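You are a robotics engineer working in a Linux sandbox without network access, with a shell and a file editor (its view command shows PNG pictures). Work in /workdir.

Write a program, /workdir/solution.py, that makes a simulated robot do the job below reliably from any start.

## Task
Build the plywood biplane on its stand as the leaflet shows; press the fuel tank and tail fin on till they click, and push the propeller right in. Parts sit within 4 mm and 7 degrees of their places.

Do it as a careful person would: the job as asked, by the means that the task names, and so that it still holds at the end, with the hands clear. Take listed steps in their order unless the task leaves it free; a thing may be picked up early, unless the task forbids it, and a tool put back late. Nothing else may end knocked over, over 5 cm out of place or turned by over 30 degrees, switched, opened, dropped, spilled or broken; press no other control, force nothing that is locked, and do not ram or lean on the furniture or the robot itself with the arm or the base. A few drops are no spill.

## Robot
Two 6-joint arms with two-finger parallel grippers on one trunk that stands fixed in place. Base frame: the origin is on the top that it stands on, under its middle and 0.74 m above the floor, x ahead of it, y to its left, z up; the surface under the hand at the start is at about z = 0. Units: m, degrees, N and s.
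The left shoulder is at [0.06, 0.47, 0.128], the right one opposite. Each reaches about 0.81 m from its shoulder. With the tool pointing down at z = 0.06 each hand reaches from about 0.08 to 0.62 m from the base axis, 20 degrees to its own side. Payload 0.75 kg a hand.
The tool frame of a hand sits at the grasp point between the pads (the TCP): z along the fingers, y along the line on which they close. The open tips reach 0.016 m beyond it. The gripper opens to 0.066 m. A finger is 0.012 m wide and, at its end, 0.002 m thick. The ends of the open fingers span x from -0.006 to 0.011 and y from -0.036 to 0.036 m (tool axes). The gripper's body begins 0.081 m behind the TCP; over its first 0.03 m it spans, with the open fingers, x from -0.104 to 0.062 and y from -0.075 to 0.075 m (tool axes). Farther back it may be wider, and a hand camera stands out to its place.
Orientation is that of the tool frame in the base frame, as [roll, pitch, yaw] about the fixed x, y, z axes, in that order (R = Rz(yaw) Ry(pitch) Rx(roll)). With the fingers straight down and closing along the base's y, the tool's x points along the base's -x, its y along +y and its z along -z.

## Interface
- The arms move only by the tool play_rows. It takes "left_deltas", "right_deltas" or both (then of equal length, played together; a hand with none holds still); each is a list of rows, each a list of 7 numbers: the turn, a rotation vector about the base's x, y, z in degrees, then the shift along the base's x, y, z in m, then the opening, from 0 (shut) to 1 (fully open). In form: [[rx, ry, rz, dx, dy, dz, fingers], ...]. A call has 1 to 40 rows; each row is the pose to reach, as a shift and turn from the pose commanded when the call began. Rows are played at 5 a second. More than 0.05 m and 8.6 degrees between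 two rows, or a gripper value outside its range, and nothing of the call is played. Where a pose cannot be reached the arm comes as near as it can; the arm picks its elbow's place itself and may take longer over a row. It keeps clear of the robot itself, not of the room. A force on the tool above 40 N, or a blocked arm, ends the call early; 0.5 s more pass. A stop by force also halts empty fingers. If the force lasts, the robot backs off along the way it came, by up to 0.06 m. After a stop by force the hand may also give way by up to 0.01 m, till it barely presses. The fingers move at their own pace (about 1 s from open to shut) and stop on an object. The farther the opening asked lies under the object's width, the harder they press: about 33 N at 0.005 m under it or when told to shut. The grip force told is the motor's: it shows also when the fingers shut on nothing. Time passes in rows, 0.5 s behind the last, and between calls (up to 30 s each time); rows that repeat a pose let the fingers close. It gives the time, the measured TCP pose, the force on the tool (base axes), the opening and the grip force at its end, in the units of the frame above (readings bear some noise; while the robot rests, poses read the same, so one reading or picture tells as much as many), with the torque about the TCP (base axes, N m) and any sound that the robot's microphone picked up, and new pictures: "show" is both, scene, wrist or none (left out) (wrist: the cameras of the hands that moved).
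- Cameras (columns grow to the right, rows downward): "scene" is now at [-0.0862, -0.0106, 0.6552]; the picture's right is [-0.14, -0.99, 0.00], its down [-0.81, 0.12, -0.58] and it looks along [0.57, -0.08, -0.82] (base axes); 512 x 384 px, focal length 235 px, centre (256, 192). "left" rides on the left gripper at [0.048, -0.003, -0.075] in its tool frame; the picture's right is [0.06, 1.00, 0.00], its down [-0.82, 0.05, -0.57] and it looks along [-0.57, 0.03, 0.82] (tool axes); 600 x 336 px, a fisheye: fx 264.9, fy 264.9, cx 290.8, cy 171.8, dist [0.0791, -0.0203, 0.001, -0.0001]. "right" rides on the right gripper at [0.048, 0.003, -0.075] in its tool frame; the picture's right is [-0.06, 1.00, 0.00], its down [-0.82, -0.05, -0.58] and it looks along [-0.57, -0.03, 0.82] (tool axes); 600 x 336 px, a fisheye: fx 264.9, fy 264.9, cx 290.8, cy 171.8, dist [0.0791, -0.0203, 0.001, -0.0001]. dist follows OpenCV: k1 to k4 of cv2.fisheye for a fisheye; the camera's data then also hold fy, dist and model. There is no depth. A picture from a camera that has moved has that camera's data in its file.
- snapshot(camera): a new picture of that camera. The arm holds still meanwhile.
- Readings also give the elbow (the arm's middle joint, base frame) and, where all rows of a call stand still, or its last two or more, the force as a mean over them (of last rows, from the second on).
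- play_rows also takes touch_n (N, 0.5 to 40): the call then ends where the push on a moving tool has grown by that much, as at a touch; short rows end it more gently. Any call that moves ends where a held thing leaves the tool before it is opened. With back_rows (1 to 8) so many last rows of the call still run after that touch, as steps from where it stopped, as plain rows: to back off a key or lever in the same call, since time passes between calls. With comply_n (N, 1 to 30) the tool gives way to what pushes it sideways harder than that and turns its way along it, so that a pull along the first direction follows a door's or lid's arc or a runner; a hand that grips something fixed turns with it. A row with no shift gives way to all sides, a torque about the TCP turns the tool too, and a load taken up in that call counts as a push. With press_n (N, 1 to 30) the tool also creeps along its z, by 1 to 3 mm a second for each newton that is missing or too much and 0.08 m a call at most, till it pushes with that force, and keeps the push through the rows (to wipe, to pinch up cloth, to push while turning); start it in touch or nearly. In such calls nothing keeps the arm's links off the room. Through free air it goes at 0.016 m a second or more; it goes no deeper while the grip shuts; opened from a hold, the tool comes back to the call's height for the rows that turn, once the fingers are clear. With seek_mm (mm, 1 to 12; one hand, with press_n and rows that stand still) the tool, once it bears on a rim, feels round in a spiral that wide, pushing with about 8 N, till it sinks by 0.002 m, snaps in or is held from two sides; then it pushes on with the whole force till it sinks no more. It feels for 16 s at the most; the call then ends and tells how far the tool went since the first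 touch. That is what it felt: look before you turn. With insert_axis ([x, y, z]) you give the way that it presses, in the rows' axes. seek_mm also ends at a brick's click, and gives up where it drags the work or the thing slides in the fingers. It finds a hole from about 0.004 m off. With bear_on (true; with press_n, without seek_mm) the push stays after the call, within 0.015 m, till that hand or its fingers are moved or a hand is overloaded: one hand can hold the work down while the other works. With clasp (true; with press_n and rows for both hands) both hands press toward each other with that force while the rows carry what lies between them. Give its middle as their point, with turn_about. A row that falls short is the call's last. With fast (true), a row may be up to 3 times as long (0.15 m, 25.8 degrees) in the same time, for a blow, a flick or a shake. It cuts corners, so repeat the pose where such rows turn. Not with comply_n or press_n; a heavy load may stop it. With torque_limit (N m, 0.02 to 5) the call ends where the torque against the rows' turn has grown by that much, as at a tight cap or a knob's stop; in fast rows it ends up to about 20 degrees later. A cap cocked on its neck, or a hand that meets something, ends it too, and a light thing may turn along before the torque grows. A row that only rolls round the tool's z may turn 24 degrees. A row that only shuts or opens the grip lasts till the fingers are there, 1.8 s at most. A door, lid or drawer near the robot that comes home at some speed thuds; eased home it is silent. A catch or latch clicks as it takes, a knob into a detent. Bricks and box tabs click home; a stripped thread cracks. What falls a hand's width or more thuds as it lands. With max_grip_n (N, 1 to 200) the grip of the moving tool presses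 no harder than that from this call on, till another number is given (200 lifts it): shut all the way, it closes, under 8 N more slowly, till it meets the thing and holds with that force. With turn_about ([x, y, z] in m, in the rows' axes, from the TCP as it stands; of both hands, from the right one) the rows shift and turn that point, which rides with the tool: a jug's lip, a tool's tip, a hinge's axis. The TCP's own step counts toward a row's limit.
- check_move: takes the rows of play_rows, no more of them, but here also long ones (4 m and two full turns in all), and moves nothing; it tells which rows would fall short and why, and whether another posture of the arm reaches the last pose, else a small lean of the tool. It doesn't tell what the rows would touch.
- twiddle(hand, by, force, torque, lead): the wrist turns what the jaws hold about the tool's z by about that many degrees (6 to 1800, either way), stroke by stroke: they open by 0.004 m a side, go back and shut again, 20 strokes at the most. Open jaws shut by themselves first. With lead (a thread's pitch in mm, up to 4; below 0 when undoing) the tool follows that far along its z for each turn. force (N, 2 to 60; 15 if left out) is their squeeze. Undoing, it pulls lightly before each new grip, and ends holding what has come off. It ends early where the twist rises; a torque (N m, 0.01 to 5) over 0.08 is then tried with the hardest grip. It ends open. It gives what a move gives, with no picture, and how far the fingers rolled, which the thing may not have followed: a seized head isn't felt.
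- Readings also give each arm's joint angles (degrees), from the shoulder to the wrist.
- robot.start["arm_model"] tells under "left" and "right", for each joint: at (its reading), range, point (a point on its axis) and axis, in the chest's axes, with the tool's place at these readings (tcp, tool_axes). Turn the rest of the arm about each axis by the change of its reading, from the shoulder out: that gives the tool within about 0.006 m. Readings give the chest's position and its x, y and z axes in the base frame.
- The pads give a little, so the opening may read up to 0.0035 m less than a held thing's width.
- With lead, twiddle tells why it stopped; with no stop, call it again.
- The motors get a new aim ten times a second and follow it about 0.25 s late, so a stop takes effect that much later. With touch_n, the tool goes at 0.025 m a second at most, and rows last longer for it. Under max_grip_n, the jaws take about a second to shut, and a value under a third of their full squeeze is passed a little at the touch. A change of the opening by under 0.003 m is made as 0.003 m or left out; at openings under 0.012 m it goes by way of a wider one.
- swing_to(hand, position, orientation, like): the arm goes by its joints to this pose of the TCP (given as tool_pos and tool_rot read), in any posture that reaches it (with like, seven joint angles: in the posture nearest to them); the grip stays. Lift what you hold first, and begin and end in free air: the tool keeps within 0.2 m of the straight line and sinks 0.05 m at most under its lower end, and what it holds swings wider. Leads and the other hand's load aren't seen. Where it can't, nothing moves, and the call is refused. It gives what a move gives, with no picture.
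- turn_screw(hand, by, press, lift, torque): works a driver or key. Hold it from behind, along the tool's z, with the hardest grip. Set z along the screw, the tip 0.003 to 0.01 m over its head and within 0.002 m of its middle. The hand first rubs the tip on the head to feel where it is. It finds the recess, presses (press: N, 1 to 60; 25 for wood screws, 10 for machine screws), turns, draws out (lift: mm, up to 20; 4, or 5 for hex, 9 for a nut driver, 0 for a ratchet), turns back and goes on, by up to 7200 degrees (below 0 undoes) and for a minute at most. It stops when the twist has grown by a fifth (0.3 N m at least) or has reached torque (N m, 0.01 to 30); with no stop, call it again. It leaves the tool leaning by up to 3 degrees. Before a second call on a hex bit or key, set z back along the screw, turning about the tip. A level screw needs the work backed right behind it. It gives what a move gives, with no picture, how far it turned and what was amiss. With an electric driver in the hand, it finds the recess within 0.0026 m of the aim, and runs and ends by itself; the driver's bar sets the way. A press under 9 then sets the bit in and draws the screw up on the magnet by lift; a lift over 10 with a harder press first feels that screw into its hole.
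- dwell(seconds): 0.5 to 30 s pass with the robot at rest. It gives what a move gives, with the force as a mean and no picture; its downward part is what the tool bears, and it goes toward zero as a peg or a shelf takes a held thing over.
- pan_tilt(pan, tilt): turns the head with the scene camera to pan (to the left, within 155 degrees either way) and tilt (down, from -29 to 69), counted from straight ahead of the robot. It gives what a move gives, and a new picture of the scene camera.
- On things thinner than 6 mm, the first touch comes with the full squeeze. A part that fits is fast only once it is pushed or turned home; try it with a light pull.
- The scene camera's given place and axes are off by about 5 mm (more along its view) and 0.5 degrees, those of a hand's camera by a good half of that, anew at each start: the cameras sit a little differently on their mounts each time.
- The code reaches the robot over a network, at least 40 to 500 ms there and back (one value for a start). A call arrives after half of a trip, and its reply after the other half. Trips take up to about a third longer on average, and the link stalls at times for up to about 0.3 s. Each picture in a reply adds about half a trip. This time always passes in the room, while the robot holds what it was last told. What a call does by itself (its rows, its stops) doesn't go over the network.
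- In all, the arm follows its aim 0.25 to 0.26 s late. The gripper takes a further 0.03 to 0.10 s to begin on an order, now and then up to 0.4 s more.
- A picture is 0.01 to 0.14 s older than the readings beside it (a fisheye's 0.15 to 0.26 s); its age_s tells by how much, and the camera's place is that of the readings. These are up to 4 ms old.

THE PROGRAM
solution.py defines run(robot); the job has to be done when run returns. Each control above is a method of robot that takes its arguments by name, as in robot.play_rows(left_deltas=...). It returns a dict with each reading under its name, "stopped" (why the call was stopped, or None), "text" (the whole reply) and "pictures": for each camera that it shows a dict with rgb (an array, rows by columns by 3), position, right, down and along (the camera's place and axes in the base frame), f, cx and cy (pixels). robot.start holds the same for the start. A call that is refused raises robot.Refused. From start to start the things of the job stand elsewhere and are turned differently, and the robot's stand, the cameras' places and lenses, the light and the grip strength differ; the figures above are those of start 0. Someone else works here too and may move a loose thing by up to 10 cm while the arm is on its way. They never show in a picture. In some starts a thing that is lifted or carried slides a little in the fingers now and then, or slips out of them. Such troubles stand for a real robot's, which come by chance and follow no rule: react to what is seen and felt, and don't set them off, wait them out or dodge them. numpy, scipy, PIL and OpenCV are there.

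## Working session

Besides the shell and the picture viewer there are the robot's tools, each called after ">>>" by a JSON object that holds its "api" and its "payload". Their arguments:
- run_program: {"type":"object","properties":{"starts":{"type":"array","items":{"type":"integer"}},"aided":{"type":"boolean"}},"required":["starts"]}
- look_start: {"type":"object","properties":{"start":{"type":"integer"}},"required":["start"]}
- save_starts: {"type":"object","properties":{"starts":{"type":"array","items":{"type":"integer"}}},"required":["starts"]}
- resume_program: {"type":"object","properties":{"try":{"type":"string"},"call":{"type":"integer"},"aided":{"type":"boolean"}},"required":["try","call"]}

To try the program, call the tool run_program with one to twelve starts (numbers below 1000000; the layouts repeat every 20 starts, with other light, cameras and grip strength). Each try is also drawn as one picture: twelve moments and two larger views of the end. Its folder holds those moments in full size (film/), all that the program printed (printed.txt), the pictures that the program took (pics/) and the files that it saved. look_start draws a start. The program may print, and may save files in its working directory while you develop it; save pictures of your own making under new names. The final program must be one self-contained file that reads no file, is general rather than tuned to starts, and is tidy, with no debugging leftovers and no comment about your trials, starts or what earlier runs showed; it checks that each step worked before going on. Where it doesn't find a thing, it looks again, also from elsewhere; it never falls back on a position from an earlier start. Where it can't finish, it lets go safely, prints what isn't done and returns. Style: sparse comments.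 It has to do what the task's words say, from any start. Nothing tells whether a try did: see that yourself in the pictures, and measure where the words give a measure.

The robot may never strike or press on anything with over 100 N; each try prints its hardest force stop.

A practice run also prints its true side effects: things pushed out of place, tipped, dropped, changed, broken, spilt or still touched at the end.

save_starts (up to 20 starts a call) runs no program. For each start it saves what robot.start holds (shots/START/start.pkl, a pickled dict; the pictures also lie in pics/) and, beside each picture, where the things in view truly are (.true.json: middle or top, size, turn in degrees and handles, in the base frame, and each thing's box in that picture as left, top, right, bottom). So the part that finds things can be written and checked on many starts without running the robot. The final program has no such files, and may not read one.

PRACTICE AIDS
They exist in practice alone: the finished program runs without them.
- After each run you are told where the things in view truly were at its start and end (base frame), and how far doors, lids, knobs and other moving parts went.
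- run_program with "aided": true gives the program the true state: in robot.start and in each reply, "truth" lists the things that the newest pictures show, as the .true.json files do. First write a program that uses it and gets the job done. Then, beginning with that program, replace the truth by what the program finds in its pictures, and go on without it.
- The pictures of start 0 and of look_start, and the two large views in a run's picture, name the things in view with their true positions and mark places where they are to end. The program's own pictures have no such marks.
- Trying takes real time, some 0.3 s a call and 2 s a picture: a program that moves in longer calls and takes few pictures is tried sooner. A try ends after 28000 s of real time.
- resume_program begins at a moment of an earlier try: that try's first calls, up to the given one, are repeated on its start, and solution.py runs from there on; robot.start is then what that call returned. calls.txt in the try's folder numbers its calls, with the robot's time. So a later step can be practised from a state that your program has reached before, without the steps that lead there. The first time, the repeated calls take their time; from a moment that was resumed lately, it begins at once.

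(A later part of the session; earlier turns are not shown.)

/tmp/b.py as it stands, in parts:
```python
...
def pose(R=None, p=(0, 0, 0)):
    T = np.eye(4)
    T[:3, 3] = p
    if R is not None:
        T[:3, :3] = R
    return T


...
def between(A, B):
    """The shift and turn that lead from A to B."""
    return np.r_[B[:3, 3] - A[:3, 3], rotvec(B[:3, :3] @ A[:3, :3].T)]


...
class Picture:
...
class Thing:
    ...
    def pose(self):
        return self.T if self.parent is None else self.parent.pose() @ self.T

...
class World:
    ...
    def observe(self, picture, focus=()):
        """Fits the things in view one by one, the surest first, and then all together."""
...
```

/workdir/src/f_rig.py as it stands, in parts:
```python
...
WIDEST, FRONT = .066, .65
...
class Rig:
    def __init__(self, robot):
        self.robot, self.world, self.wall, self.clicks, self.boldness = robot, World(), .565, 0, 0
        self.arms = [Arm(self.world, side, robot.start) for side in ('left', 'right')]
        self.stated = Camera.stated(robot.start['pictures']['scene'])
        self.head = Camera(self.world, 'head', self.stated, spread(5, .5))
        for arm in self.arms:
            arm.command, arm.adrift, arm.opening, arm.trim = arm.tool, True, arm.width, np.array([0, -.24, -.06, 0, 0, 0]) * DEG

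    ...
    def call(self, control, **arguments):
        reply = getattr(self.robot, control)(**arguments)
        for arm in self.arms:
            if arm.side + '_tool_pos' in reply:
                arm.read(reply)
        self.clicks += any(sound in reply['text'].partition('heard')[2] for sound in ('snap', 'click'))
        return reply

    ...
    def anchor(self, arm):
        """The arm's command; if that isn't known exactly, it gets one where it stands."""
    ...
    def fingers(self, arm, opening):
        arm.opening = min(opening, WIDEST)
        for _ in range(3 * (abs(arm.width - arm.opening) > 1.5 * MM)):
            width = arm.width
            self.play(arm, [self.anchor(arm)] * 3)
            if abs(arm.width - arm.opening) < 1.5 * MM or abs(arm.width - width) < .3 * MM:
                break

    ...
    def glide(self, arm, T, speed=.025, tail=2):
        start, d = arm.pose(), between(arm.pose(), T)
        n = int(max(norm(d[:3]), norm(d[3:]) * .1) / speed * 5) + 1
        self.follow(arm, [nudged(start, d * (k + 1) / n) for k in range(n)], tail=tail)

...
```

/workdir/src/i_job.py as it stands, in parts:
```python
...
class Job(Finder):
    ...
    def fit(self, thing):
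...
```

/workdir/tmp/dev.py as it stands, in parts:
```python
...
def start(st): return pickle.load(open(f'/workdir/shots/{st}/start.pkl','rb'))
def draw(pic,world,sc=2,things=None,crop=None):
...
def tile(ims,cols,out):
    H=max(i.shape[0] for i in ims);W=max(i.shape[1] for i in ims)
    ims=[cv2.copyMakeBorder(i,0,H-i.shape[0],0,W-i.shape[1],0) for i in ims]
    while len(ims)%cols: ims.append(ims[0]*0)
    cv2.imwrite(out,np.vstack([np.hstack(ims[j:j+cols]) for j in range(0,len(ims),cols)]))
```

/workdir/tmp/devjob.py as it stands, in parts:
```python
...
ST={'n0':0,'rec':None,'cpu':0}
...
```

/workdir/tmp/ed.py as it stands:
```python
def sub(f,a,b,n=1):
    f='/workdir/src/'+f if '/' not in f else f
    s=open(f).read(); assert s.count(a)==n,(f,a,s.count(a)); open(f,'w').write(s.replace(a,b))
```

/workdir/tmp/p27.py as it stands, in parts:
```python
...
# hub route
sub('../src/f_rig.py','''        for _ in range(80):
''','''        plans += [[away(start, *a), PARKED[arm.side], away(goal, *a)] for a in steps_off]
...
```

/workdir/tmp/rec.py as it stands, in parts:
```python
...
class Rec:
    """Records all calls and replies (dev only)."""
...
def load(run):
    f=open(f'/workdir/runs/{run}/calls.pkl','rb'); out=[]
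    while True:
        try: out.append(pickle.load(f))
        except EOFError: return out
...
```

View /workdir/tmp/o.png

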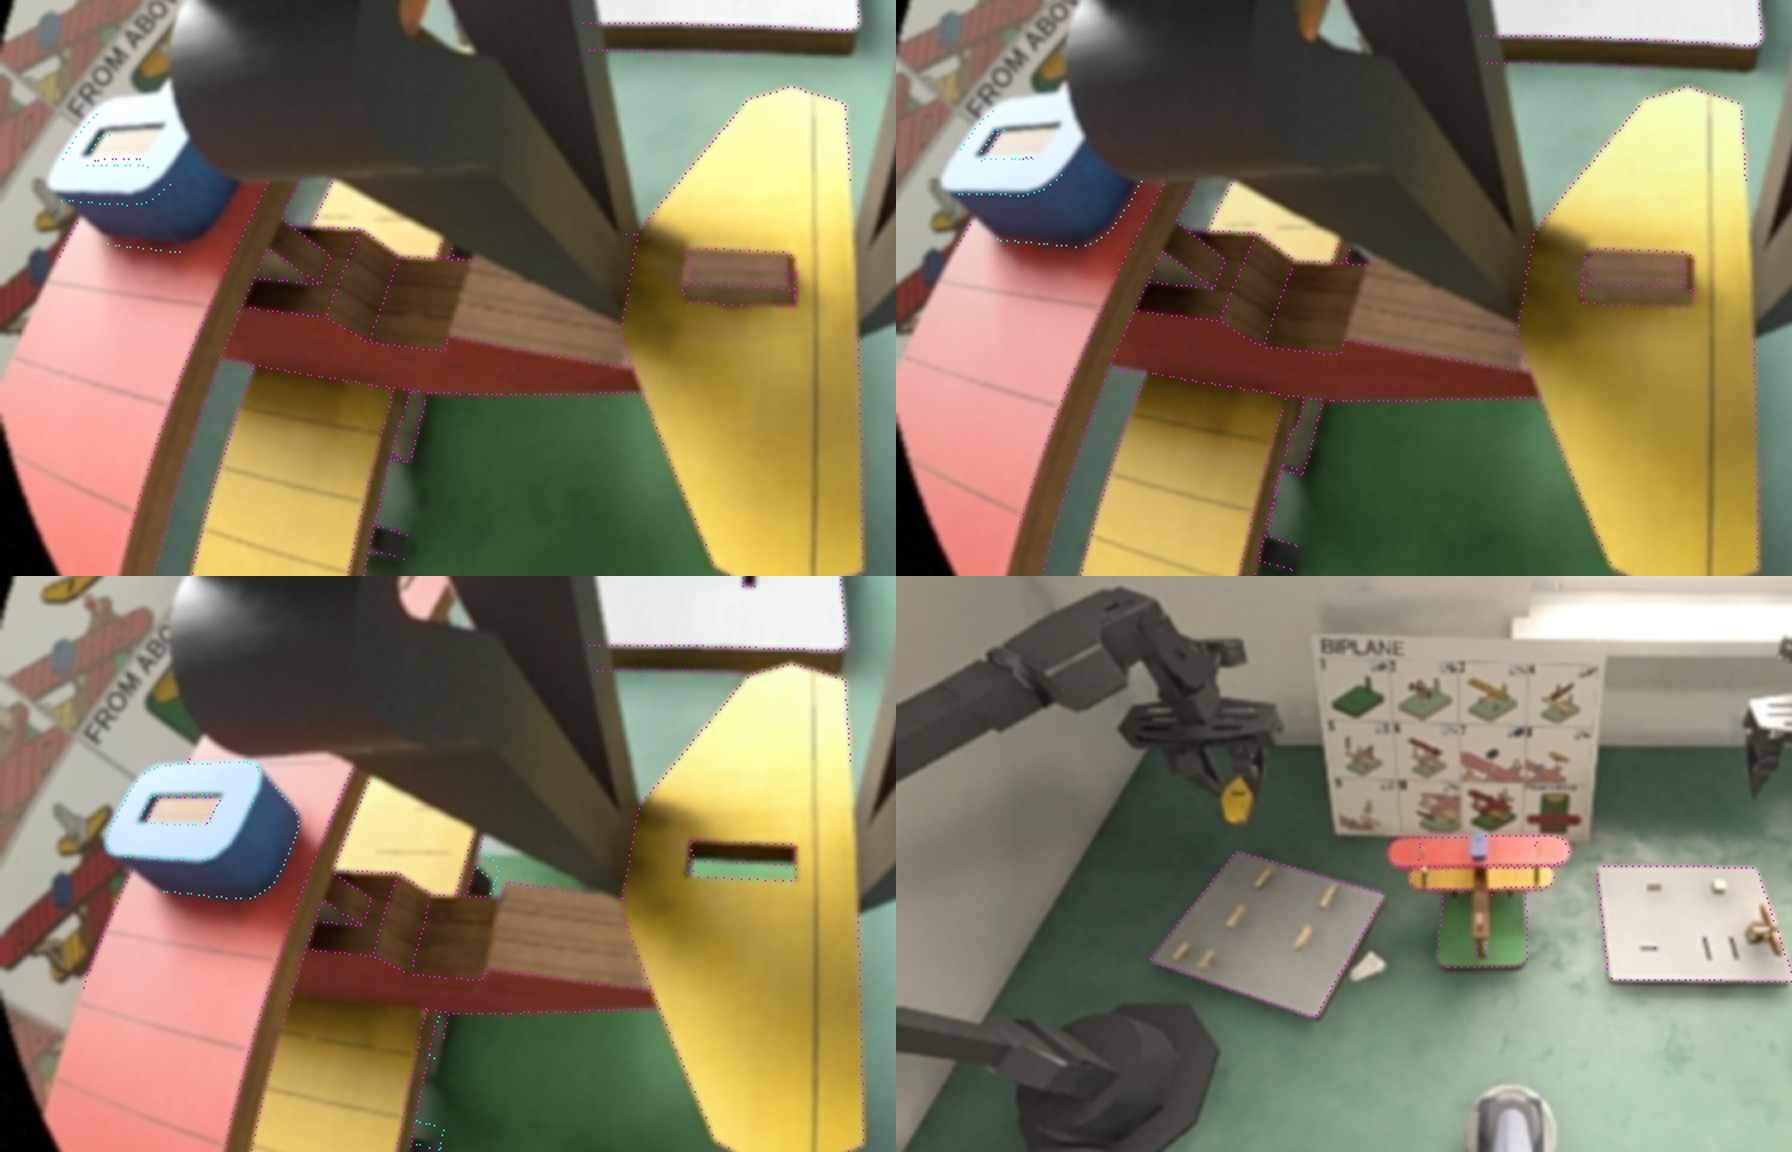

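```bash
cd /workdir && export OMP_NUM_THREADS=1; cat > tmp/t25.py <<'E'
import sys,os,glob; sys.path[:0]=['/workdir/src','/workdir/tmp']
import pickle
from i_job import *
for run in sorted(glob.glob('/workdir/runs/'+sys.argv[1]+'*')):
    print(run); first=None
    for k in range(11):
        f='%s/state_%d.pkl'%(run,k)
        if not os.path.exists(f): continue
        n,job=pickle.load(open(f,'rb')); C=[a.camera.T for a in job.rig.arms]
        first=first or C
        if len(sys.argv)>2 or k==0 or not os.path.exists('%s/state_%d.pkl'%(run,k+1)):
          print('  ',k,n,*[(a.looks,(a.camera.T[:3,3]*1e3).round(1).tolist(),(between(F,a.camera.T)[3:]/DEG).round(2).tolist(),(np.sqrt(np.diag(job.world.cov)[a.camera.at][:3])*1e3).round(2).tolist()) for a,F in zip(job.rig.arms,first)])
E
python3 tmp/t25.py 031_start43 v; python3 tmp/t25.py 031_start | cut -c1-200
```

```text
/workdir/runs/031_start43
   0 40 (np.int64(3), [50.7, -6.5, -69.0], [0.0, 0.0, 0.0], [0.09, 0.17, 0.15]) (np.int64(3), [47.9, 4.6, -75.8], [0.0, 0.0, 0.0], [0.08, 0.12, 0.12])
   1 74 (np.int64(3), [50.8, -6.5, -68.9], [0.02, -0.13, 0.03], [0.08, 0.17, 0.15]) (np.int64(3), [47.6, 4.5, -75.9], [-0.02, 0.19, -0.01], [0.05, 0.09, 0.11])
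   2 109 (np.int64(3), [51.0, -6.0, -69.3], [0.19, -0.13, 0.23], [0.06, 0.12, 0.14]) (np.int64(3), [47.6, 4.5, -75.9], [-0.02, 0.18, -0.01], [0.05, 0.09, 0.11])
   3 138 (np.int64(3), [51.1, -5.9, -69.5], [0.17, -0.12, 0.29], [0.05, 0.11, 0.14]) (np.int64(3), [47.7, 4.5, -75.8], [-0.03, 0.17, -0.02], [0.05, 0.09, 0.11])
   4 169 (np.int64(3), [51.1, -5.8, -69.6], [0.19, -0.16, 0.32], [0.05, 0.11, 0.14]) (np.int64(3), [47.6, 4.5, -75.8], [-0.03, 0.16, -0.02], [0.05, 0.08, 0.1])
   5 197 (np.int64(3), [51.1, -5.8, -69.6], [0.19, -0.16, 0.32], [0.05, 0.11, 0.14]) (np.int64(3), [47.6, 4.5, -75.8], [-0.04, 0.16, -0.03], [0.04, 0.07, 0.1])
   6 281 (np.int64(3), [51.2, -5.6, -70.0], [0.17, -0.13, 0.41], [0.05, 0.1, 0.13]) (np.int64(3), [47.6, 4.4, -75.8], [-0.05, 0.16, -0.04], [0.04, 0.07, 0.1])
   7 354 (np.int64(3), [51.4, -5.2, -71.1], [0.19, 0.06, 0.67], [0.05, 0.08, 0.12]) (np.int64(3), [47.6, 4.5, -75.8], [-0.05, 0.16, -0.03], [0.04, 0.07, 0.1])
/workdir/runs/031_start41
   0 32 (np.int64(3), [47.1, -2.5, -78.6], [0.0, 0.0, 0.0], [0.08, 0.14, 0.11]) (np.int64(2), [48.7, 2.5, -77.1], [0.0, 0.0, 0.0], [0.15, 0.28, 0.15])
   4 193 (np.int64(3), [46.8, -2.4, -78.6], [0.03, 0.2, 0.01], [0.04, 0.08, 0.1]) (np.int64(3), [48.5, 3.0, -77.0], [0.21, 0.17, 0.15], [0.06, 0.09, 0.1])
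/workdir/runs/031_start43
   0 40 (np.int64(3), [50.7, -6.5, -69.0], [0.0, 0.0, 0.0], [0.09, 0.17, 0.15]) (np.int64(3), [47.9, 4.6, -75.8], [0.0, 0.0, 0.0], [0.08, 0.12, 0.12])
   7 354 (np.int64(3), [51.4, -5.2, -71.1], [0.19, 0.06, 0.67], [0.05, 0.08, 0.12]) (np.int64(3), [47.6, 4.5, -75.8], [-0.05, 0.16, -0.03], [0.04, 0.07, 0.1])
/workdir/runs/031_start44
   0 33 (np.int64(3), [44.9, -3.9, -71.5], [0.0, 0.0, 0.0], [0.08, 0.16, 0.1]) (np.int64(3), [50.1, 1.1, -78.4], [0.0, 0.0, 0.0], [0.12, 0.25, 0.12])
   10 400 (np.int64(3), [44.8, -3.6, -71.5], [0.11, 0.03, 0.08], [0.04, 0.07, 0.08]) (np.int64(3), [50.1, 1.1, -78.4], [0.01, -0.03, 0.0], [0.04, 0.08, 0.08])
/workdir/runs/031_start45
   0 28 (np.int64(3), [50.0, -2.6, -79.8], [0.0, 0.0, 0.0], [0.09, 0.19, 0.12]) (np.int64(2), [45.6, 4.4, -71.7], [0.0, 0.0, 0.0], [0.13, 0.28, 0.14])
   10 474 (np.int64(3), [49.8, -2.5, -79.7], [0.07, 0.11, 0.04], [0.04, 0.07, 0.1]) (np.int64(3), [45.3, 4.1, -71.8], [-0.11, 0.26, -0.07], [0.05, 0.08, 0.09])
/workdir/runs/031_start46
   0 33 (np.int64(3), [51.1, -2.3, -76.6], [0.0, 0.0, 0.0], [0.08, 0.15, 0.12]) (np.int64(3), [47.2, 2.1, -72.2], [0.0, 0.0, 0.0], [0.1, 0.24, 0.12])
   10 485 (np.int64(3), [51.1, -2.2, -76.5], [0.05, -0.05, 0.04], [0.04, 0.08, 0.1]) (np.int64(3), [47.0, 2.2, -72.0], [0.0, 0.13, 0.02], [0.04, 0.07, 0.08])
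/workdir/runs/031_start47
   0 29 (np.int64(3), [46.5, 1.4, -70.7], [0.0, 0.0, 0.0], [0.08, 0.17, 0.1]) (np.int64(3), [48.7, 2.9, -73.3], [0.0, 0.0, 0.0], [0.11, 0.25, 0.13])
   10 407 (np.int64(3), [46.4, 1.7, -70.6], [0.12, 0.06, 0.09], [0.05, 0.07, 0.09]) (np.int64(3), [48.5, 2.6, -73.4], [-0.11, 0.1, -0.08], [0.04, 0.07, 0.09])
/workdir/runs/031_start48
/workdir/runs/031_start52
   0 33 (np.int64(3), [51.5, -3.9, -80.6], [0.0, 0.0, 0.0], [0.07, 0.13, 0.12]) (np.int64(2), [52.4, 3.6, -82.5], [0.0, 0.0, 0.0], [0.16, 0.31, 0.17])
   10 419 (np.int64(3), [51.4, -3.8, -80.4], [0.07, 0.0, 0.05], [0.04, 0.07, 0.1]) (np.int64(3), [52.3, 3.6, -82.5], [-0.01, 0.05, -0.0], [0.05, 0.08, 0.1])
/workdir/runs/031_start54
   0 30 (np.int64(3), [54.2, -1.1, -79.4], [0.0, 0.0, 0.0], [0.1, 0.21, 0.13]) (np.int64(3), [48.5, 5.4, -76.4], [0.0, 0.0, 0.0], [0.13, 0.26, 0.13])
   10 379 (np.int64(3), [54.2, -1.1, -79.4], [-0.01, -0.03, -0.01], [0.04, 0.08, 0.1]) (np.int64(3), [48.2, 5.4, -76.6], [-0.02, 0.2, -0.01], [0.04, 0.07, 0.09])
/workdir/runs/031_start57
   0 26 (np.int64(3), [45.9, -3.1, -73.6], [0.0, 0.0, 0.0], [0.09, 0.16, 0.11]) (np.int64(2), [50.6, 4.0, -75.0], [0.0, 0.0, 0.0], [0.14, 0.32, 0.16])
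   10 436 (np.int64(3), [45.7, -3.0, -73.6], [0.04, 0.1, 0.02], [0.04, 0.07, 0.08]) (np.int64(3), [50.8, 4.0, -75.1], [0.01, -0.12, -0.0], [0.04, 0.08, 0.09])
/workdir/runs/031_start58
   0 37 (np.int64(3), [46.1, -4.6, -71.9], [0.0, 0.0, 0.0], [0.07, 0.13, 0.1]) (np.int64(3), [46.1, 1.5, -71.7], [0.0, 0.0, 0.0], [0.09, 0.18, 0.1])
   10 400 (np.int64(3), [46.0, -4.5, -71.8], [0.06, 0.05, 0.04], [0.04, 0.06, 0.08]) (np.int64(3), [46.0, 1.5, -71.7], [-0.01, 0.05, -0.0], [0.04, 0.08, 0.08])
/workdir/runs/031_start59
   0 42 (np.int64(3), [46.8, -2.3, -75.8], [0.0, 0.0, 0.0], [0.08, 0.16, 0.11]) (np.int64(3), [47.9, 4.5, -74.4], [0.0, 0.0, 0.0], [0.07, 0.12, 0.1])
   10 475 (np.int64(3), [46.9, -1.9, -75.6], [0.18, -0.14, 0.12], [0.04, 0.08, 0.09]) (np.int64(3), [48.0, 4.5, -74.3], [0.01, -0.14, 0.02], [0.04, 0.06, 0.08])
```

```bash
cd /workdir && export OMP_NUM_THREADS=1; cat tmp/dev.py; head -30 runs/031_start43/log.txt | cut -c1-200; cat > tmp/t26.py <<'E'
import sys,os; sys.path[:0]=['/workdir/src','/workdir/tmp']
from dev import *
from i_job import *
from rec import *
run=sys.argv[1]; C=load(run)
class R: start=C[0][2]
rig=Rig(R); ims=[]
for arm in rig.arms:
    print(arm.side,'stated',(arm.camera.T[:3,3]*1e3).round(1)); T0=arm.camera.T
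    pic=Picture(R.start['pictures'][arm.side],arm.camera); ims.append(draw(pic,rig.world,1.5,things=[arm]))
    rig.world.observe(pic); print(arm.fit.support,arm.fit.count,(between(T0,arm.camera.T)*[1e3,1e3,1e3,57,57,57]).round(2)); ims.append(draw(pic,rig.world,1.5,things=[arm]))
tile(ims,2,'/workdir/tmp/o.png')
E
python3 tmp/t26.py 031_start43
```

```text
import sys, pickle, json, time; sys.path.insert(0,'/workdir/src')
from e_arm import *
np.set_printoptions(precision=2,suppress=True,linewidth=170)
NAMES={'biplane stand':'stand','wing parts board':'wing board','fuselage parts board':'fuselage board','wing strut':'strut','tail fin':'fin','fuel tank':'tank','biplane leaflet':'leaflet'}
def tpose(t): return pose(rz(np.radians(t['yaw'])),[*t['centre'][:2],t['foot_top_z'][0]])
def truth(st): return json.load(open(f'/workdir/shots/{st}/pics/000_scene.true.json'))['things']
def start(st): return pickle.load(open(f'/workdir/shots/{st}/start.pkl','rb'))
def draw(pic,world,sc=2,things=None,crop=None):
    im=cv2.resize((255*(pic.image[...,::-1]/255.)**.8).astype(np.uint8),None,fx=sc,fy=sc,interpolation=cv2.INTER_CUBIC)
    for t in things or world.things:
        own=t.marks(pic.camera) if hasattr(t,'marks') else t.bodies()
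        if not own: continue
        e=Outline(pic,pic.camera.pose(),own,world.bodies(t),np.zeros(3),2.5)
        for u in np.round((e.uv+.5)*sc-.5).astype(int): im[u[1]:u[1]+1+(sc>1.5),u[0]:u[0]+1+(sc>1.5)]=(255,0,255) if t.seen else (255,255,0)
    if crop: im=im[int(crop[1]*sc):int(crop[3]*sc),int(crop[0]*sc):int(crop[2]*sc)]
    return im[::-1,::-1].copy() if pic.lens is not None else im
def tile(ims,cols,out):
    H=max(i.shape[0] for i in ims);W=max(i.shape[1] for i in ims)
    ims=[cv2.copyMakeBorder(i,0,H-i.shape[0],0,W-i.shape[1],0) for i in ims]
    while len(ims)%cols: ims.append(ims[0]*0)
    cv2.imwrite(out,np.vstack([np.hstack(ims[j:j+cols]) for j in range(0,len(ims),cols)]))
0 0  identify stand True [302.  43.  42.] [0. 0. 1.]
0 0  identify wing board True [272. 340.   8.] [ 0. -0.  1.]
0 0  identify fuselage board True [ 282. -258.   25.] [ 0. -0.  1.]
0 0  identify leaflet True [542.  75. 133.] [-0.  0.  1.]
5 12   look stand:0.94/47 wing :0.88/47 fusel:0.96/60 lower:0.93/35 fusel:0.09/34 upper:0.81/38
7 0   look right:0.90/150 stand:0.98/37 *fusel:0.87/162 *under:0.04/44 *fusel:0.02/190 *strut:0.94/69 *strut:0.88/53 *prope:0.82/48
10 0   look left:0.70/163 stand:0.50/47 *wing :0.87/100 *lower:0.84/181 *upper:0.56/145 *tailp:0.72/86
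13 0   look right:0.77/150 *stand:0.90/218 wing :0.97/40 fusel:0.97/16 upper:0.59/44
13 0  > search undercarriage
15 40   look stand:0.89/50 wing :0.88/47 fusel:0.97/59 lower:0.88/36 upper:0.84/38
17 0   look right:0.60/150 fusel:0.93/122 strut:0.88/86 strut:0.98/25 prope:0.87/40
17 0  identify undercarriage True [ 155. -342.   35.] [-0.01  0.    1.  ]
20 0   look fusel:0.98/124 *under:0.92/227 strut:0.95/133 strut:0.91/60
20 0  > search fuselage
22 64   look stand:0.89/49 wing :0.89/47 fusel:0.96/60 lower:0.89/37 upper:0.85/38
24 0   look stand:0.94/168 wing :0.86/54 fusel:0.88/114 upper:0.59/25
24 0  identify fuselage True [ 141. -103.   35.] [ 0. -0.  1.]
27 0   look left:0.63/165 stand:0.99/42 fusel:0.92/150 under:0.85/70 *fusel:0.96/163 strut:0.85/48 strut:0.95/32 prope:0.91/25
27 0  > search tank
29 83   look stand:0.89/49 wing :0.88/47 fusel:0.96/62 lower:0.90/35 fusel:0.89/41 upper:0.85/38
31 0   look left:0.57/165 wing :0.65/79 lower:0.61/131 upper:0.58/141 tailp:0.34/39
31 0  identify tank True [164. 368.   7.] [0.   0.01 1.  ]
33 0   look wing :0.26/40 lower:0.32/137 upper:0.69/67 *tank:0.93/65 tailp:0.46/22
33 0  > search fin
35 99   look stand:0.87/49 wing :0.91/58 fusel:0.97/63 lower:0.90/34 fusel:0.90/42 upper:0.81/37
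37 0   look stand:0.95/99 wing :0.62/159 fusel:0.98/18 lower:0.45/179 fusel:0.88/32 upper:0.63/85 tank:0.14/53 tailp:0.60/65
37 0  identify fin True [219. 194.   5.] [ 0.96  0.06 -0.27]
40 0   look stand:1.00/25 wing :0.98/66 lower:0.61/71 upper:0.61/61 *fin:0.79/100
40 0 saved 0 call 40
42 0   look fusel:0.98/124 *under:0.91/230 strut:0.93/137 strut:0.93/65
left stated [ 46.9  -2.2 -74.7]
0.7761401689588279 161 [ 3.14 -4.73  5.67 -0.15  0.37 -0.93]
right stated [ 46.9   2.5 -74.6]
0.7962430709343011 150 [ 1.19  2.23 -0.93  0.09  0.16 -0.08]
```

View /workdir/tmp/o.png

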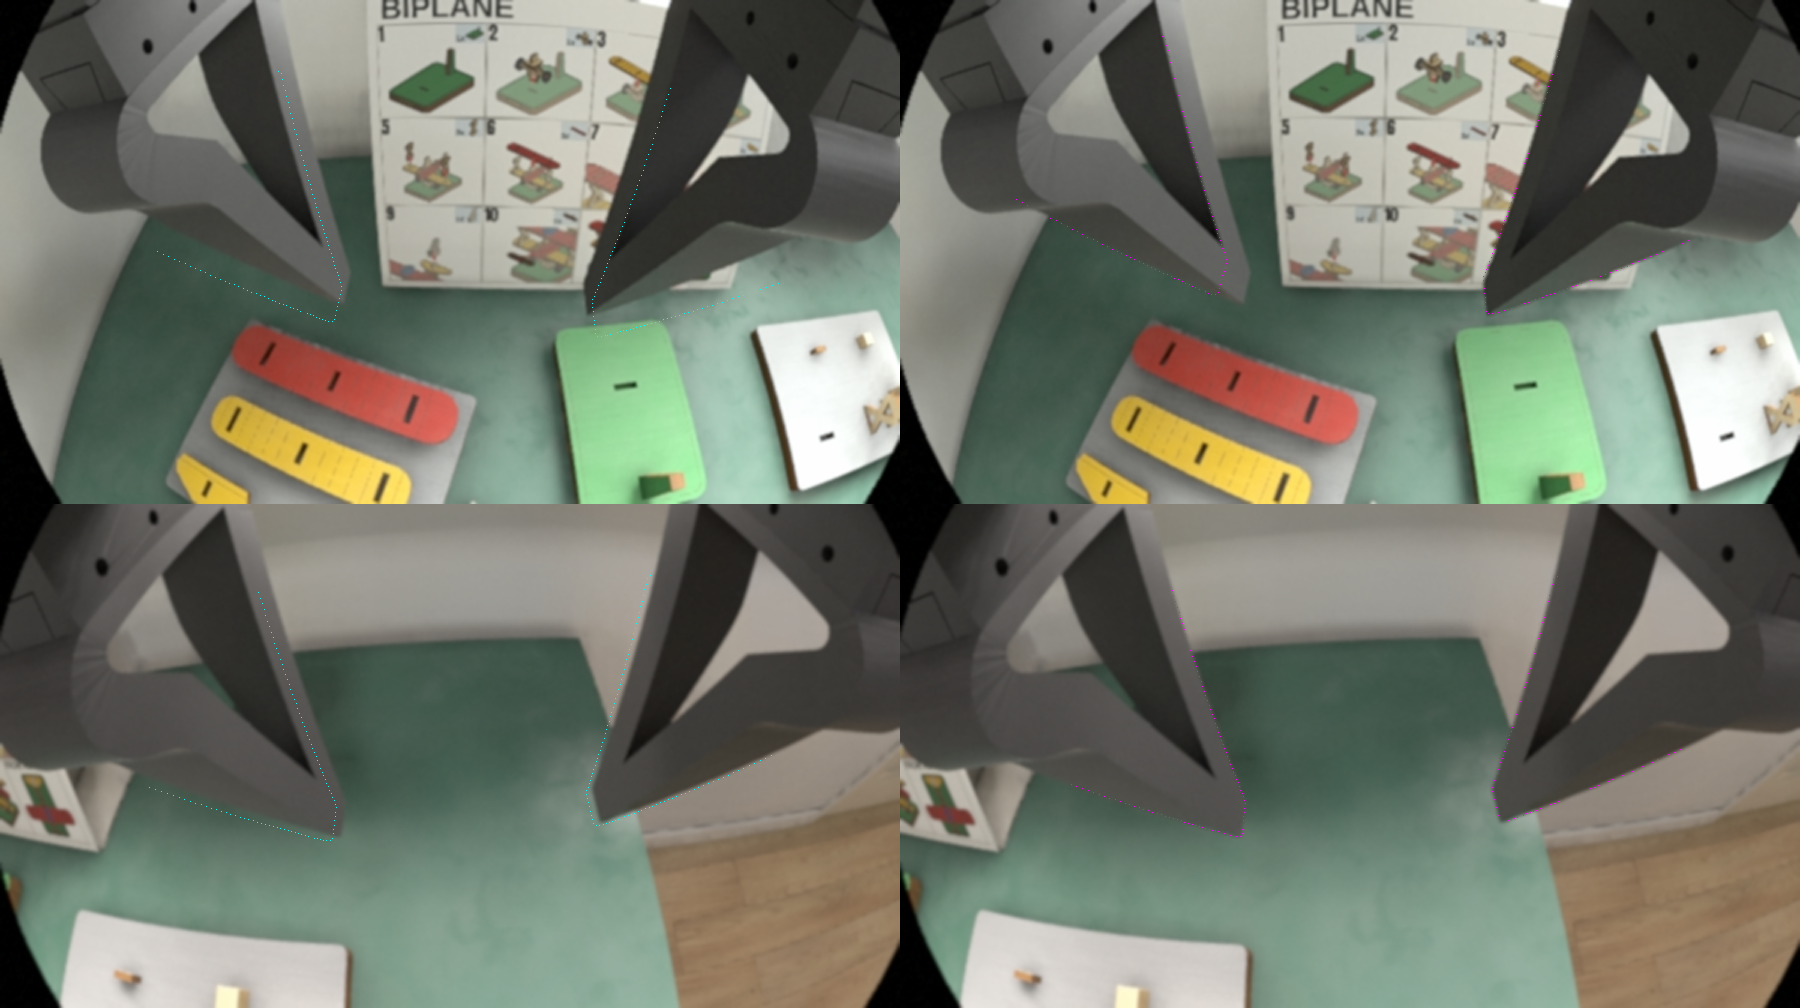

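```bash
cd /workdir/tmp && python3 - <<'E'
from ed import sub
sub('f_rig.py',"arm.command, arm.adrift, arm.opening, arm.trim = arm.tool, True, arm.width, np","arm.command, arm.adrift, arm.opening, arm.trim = arm.tool, True, WIDEST, np")
E
cat > /workdir/solution.py <<'E'
import sys; sys.path[:0]=['/workdir/tmp']
from devjob import *
def run(robot):
    rig=Rig(Rec(robot)); ST['rec']=rig.robot
    for arm in rig.arms:
        rig.anchor(arm); rig.call('snapshot',camera=arm.side)
        rig.fingers(arm,.02); rig.call('snapshot',camera=arm.side)
        rig.fingers(arm,WIDEST)
        T=arm.pose(); rig.glide(arm,pose(DOWN@ry(25*DEG),(.25,.2*np.sign(T[1,3]),.2)),speed=.08); rig.call('snapshot',camera=arm.side)
E
```

```text
(no output)
```

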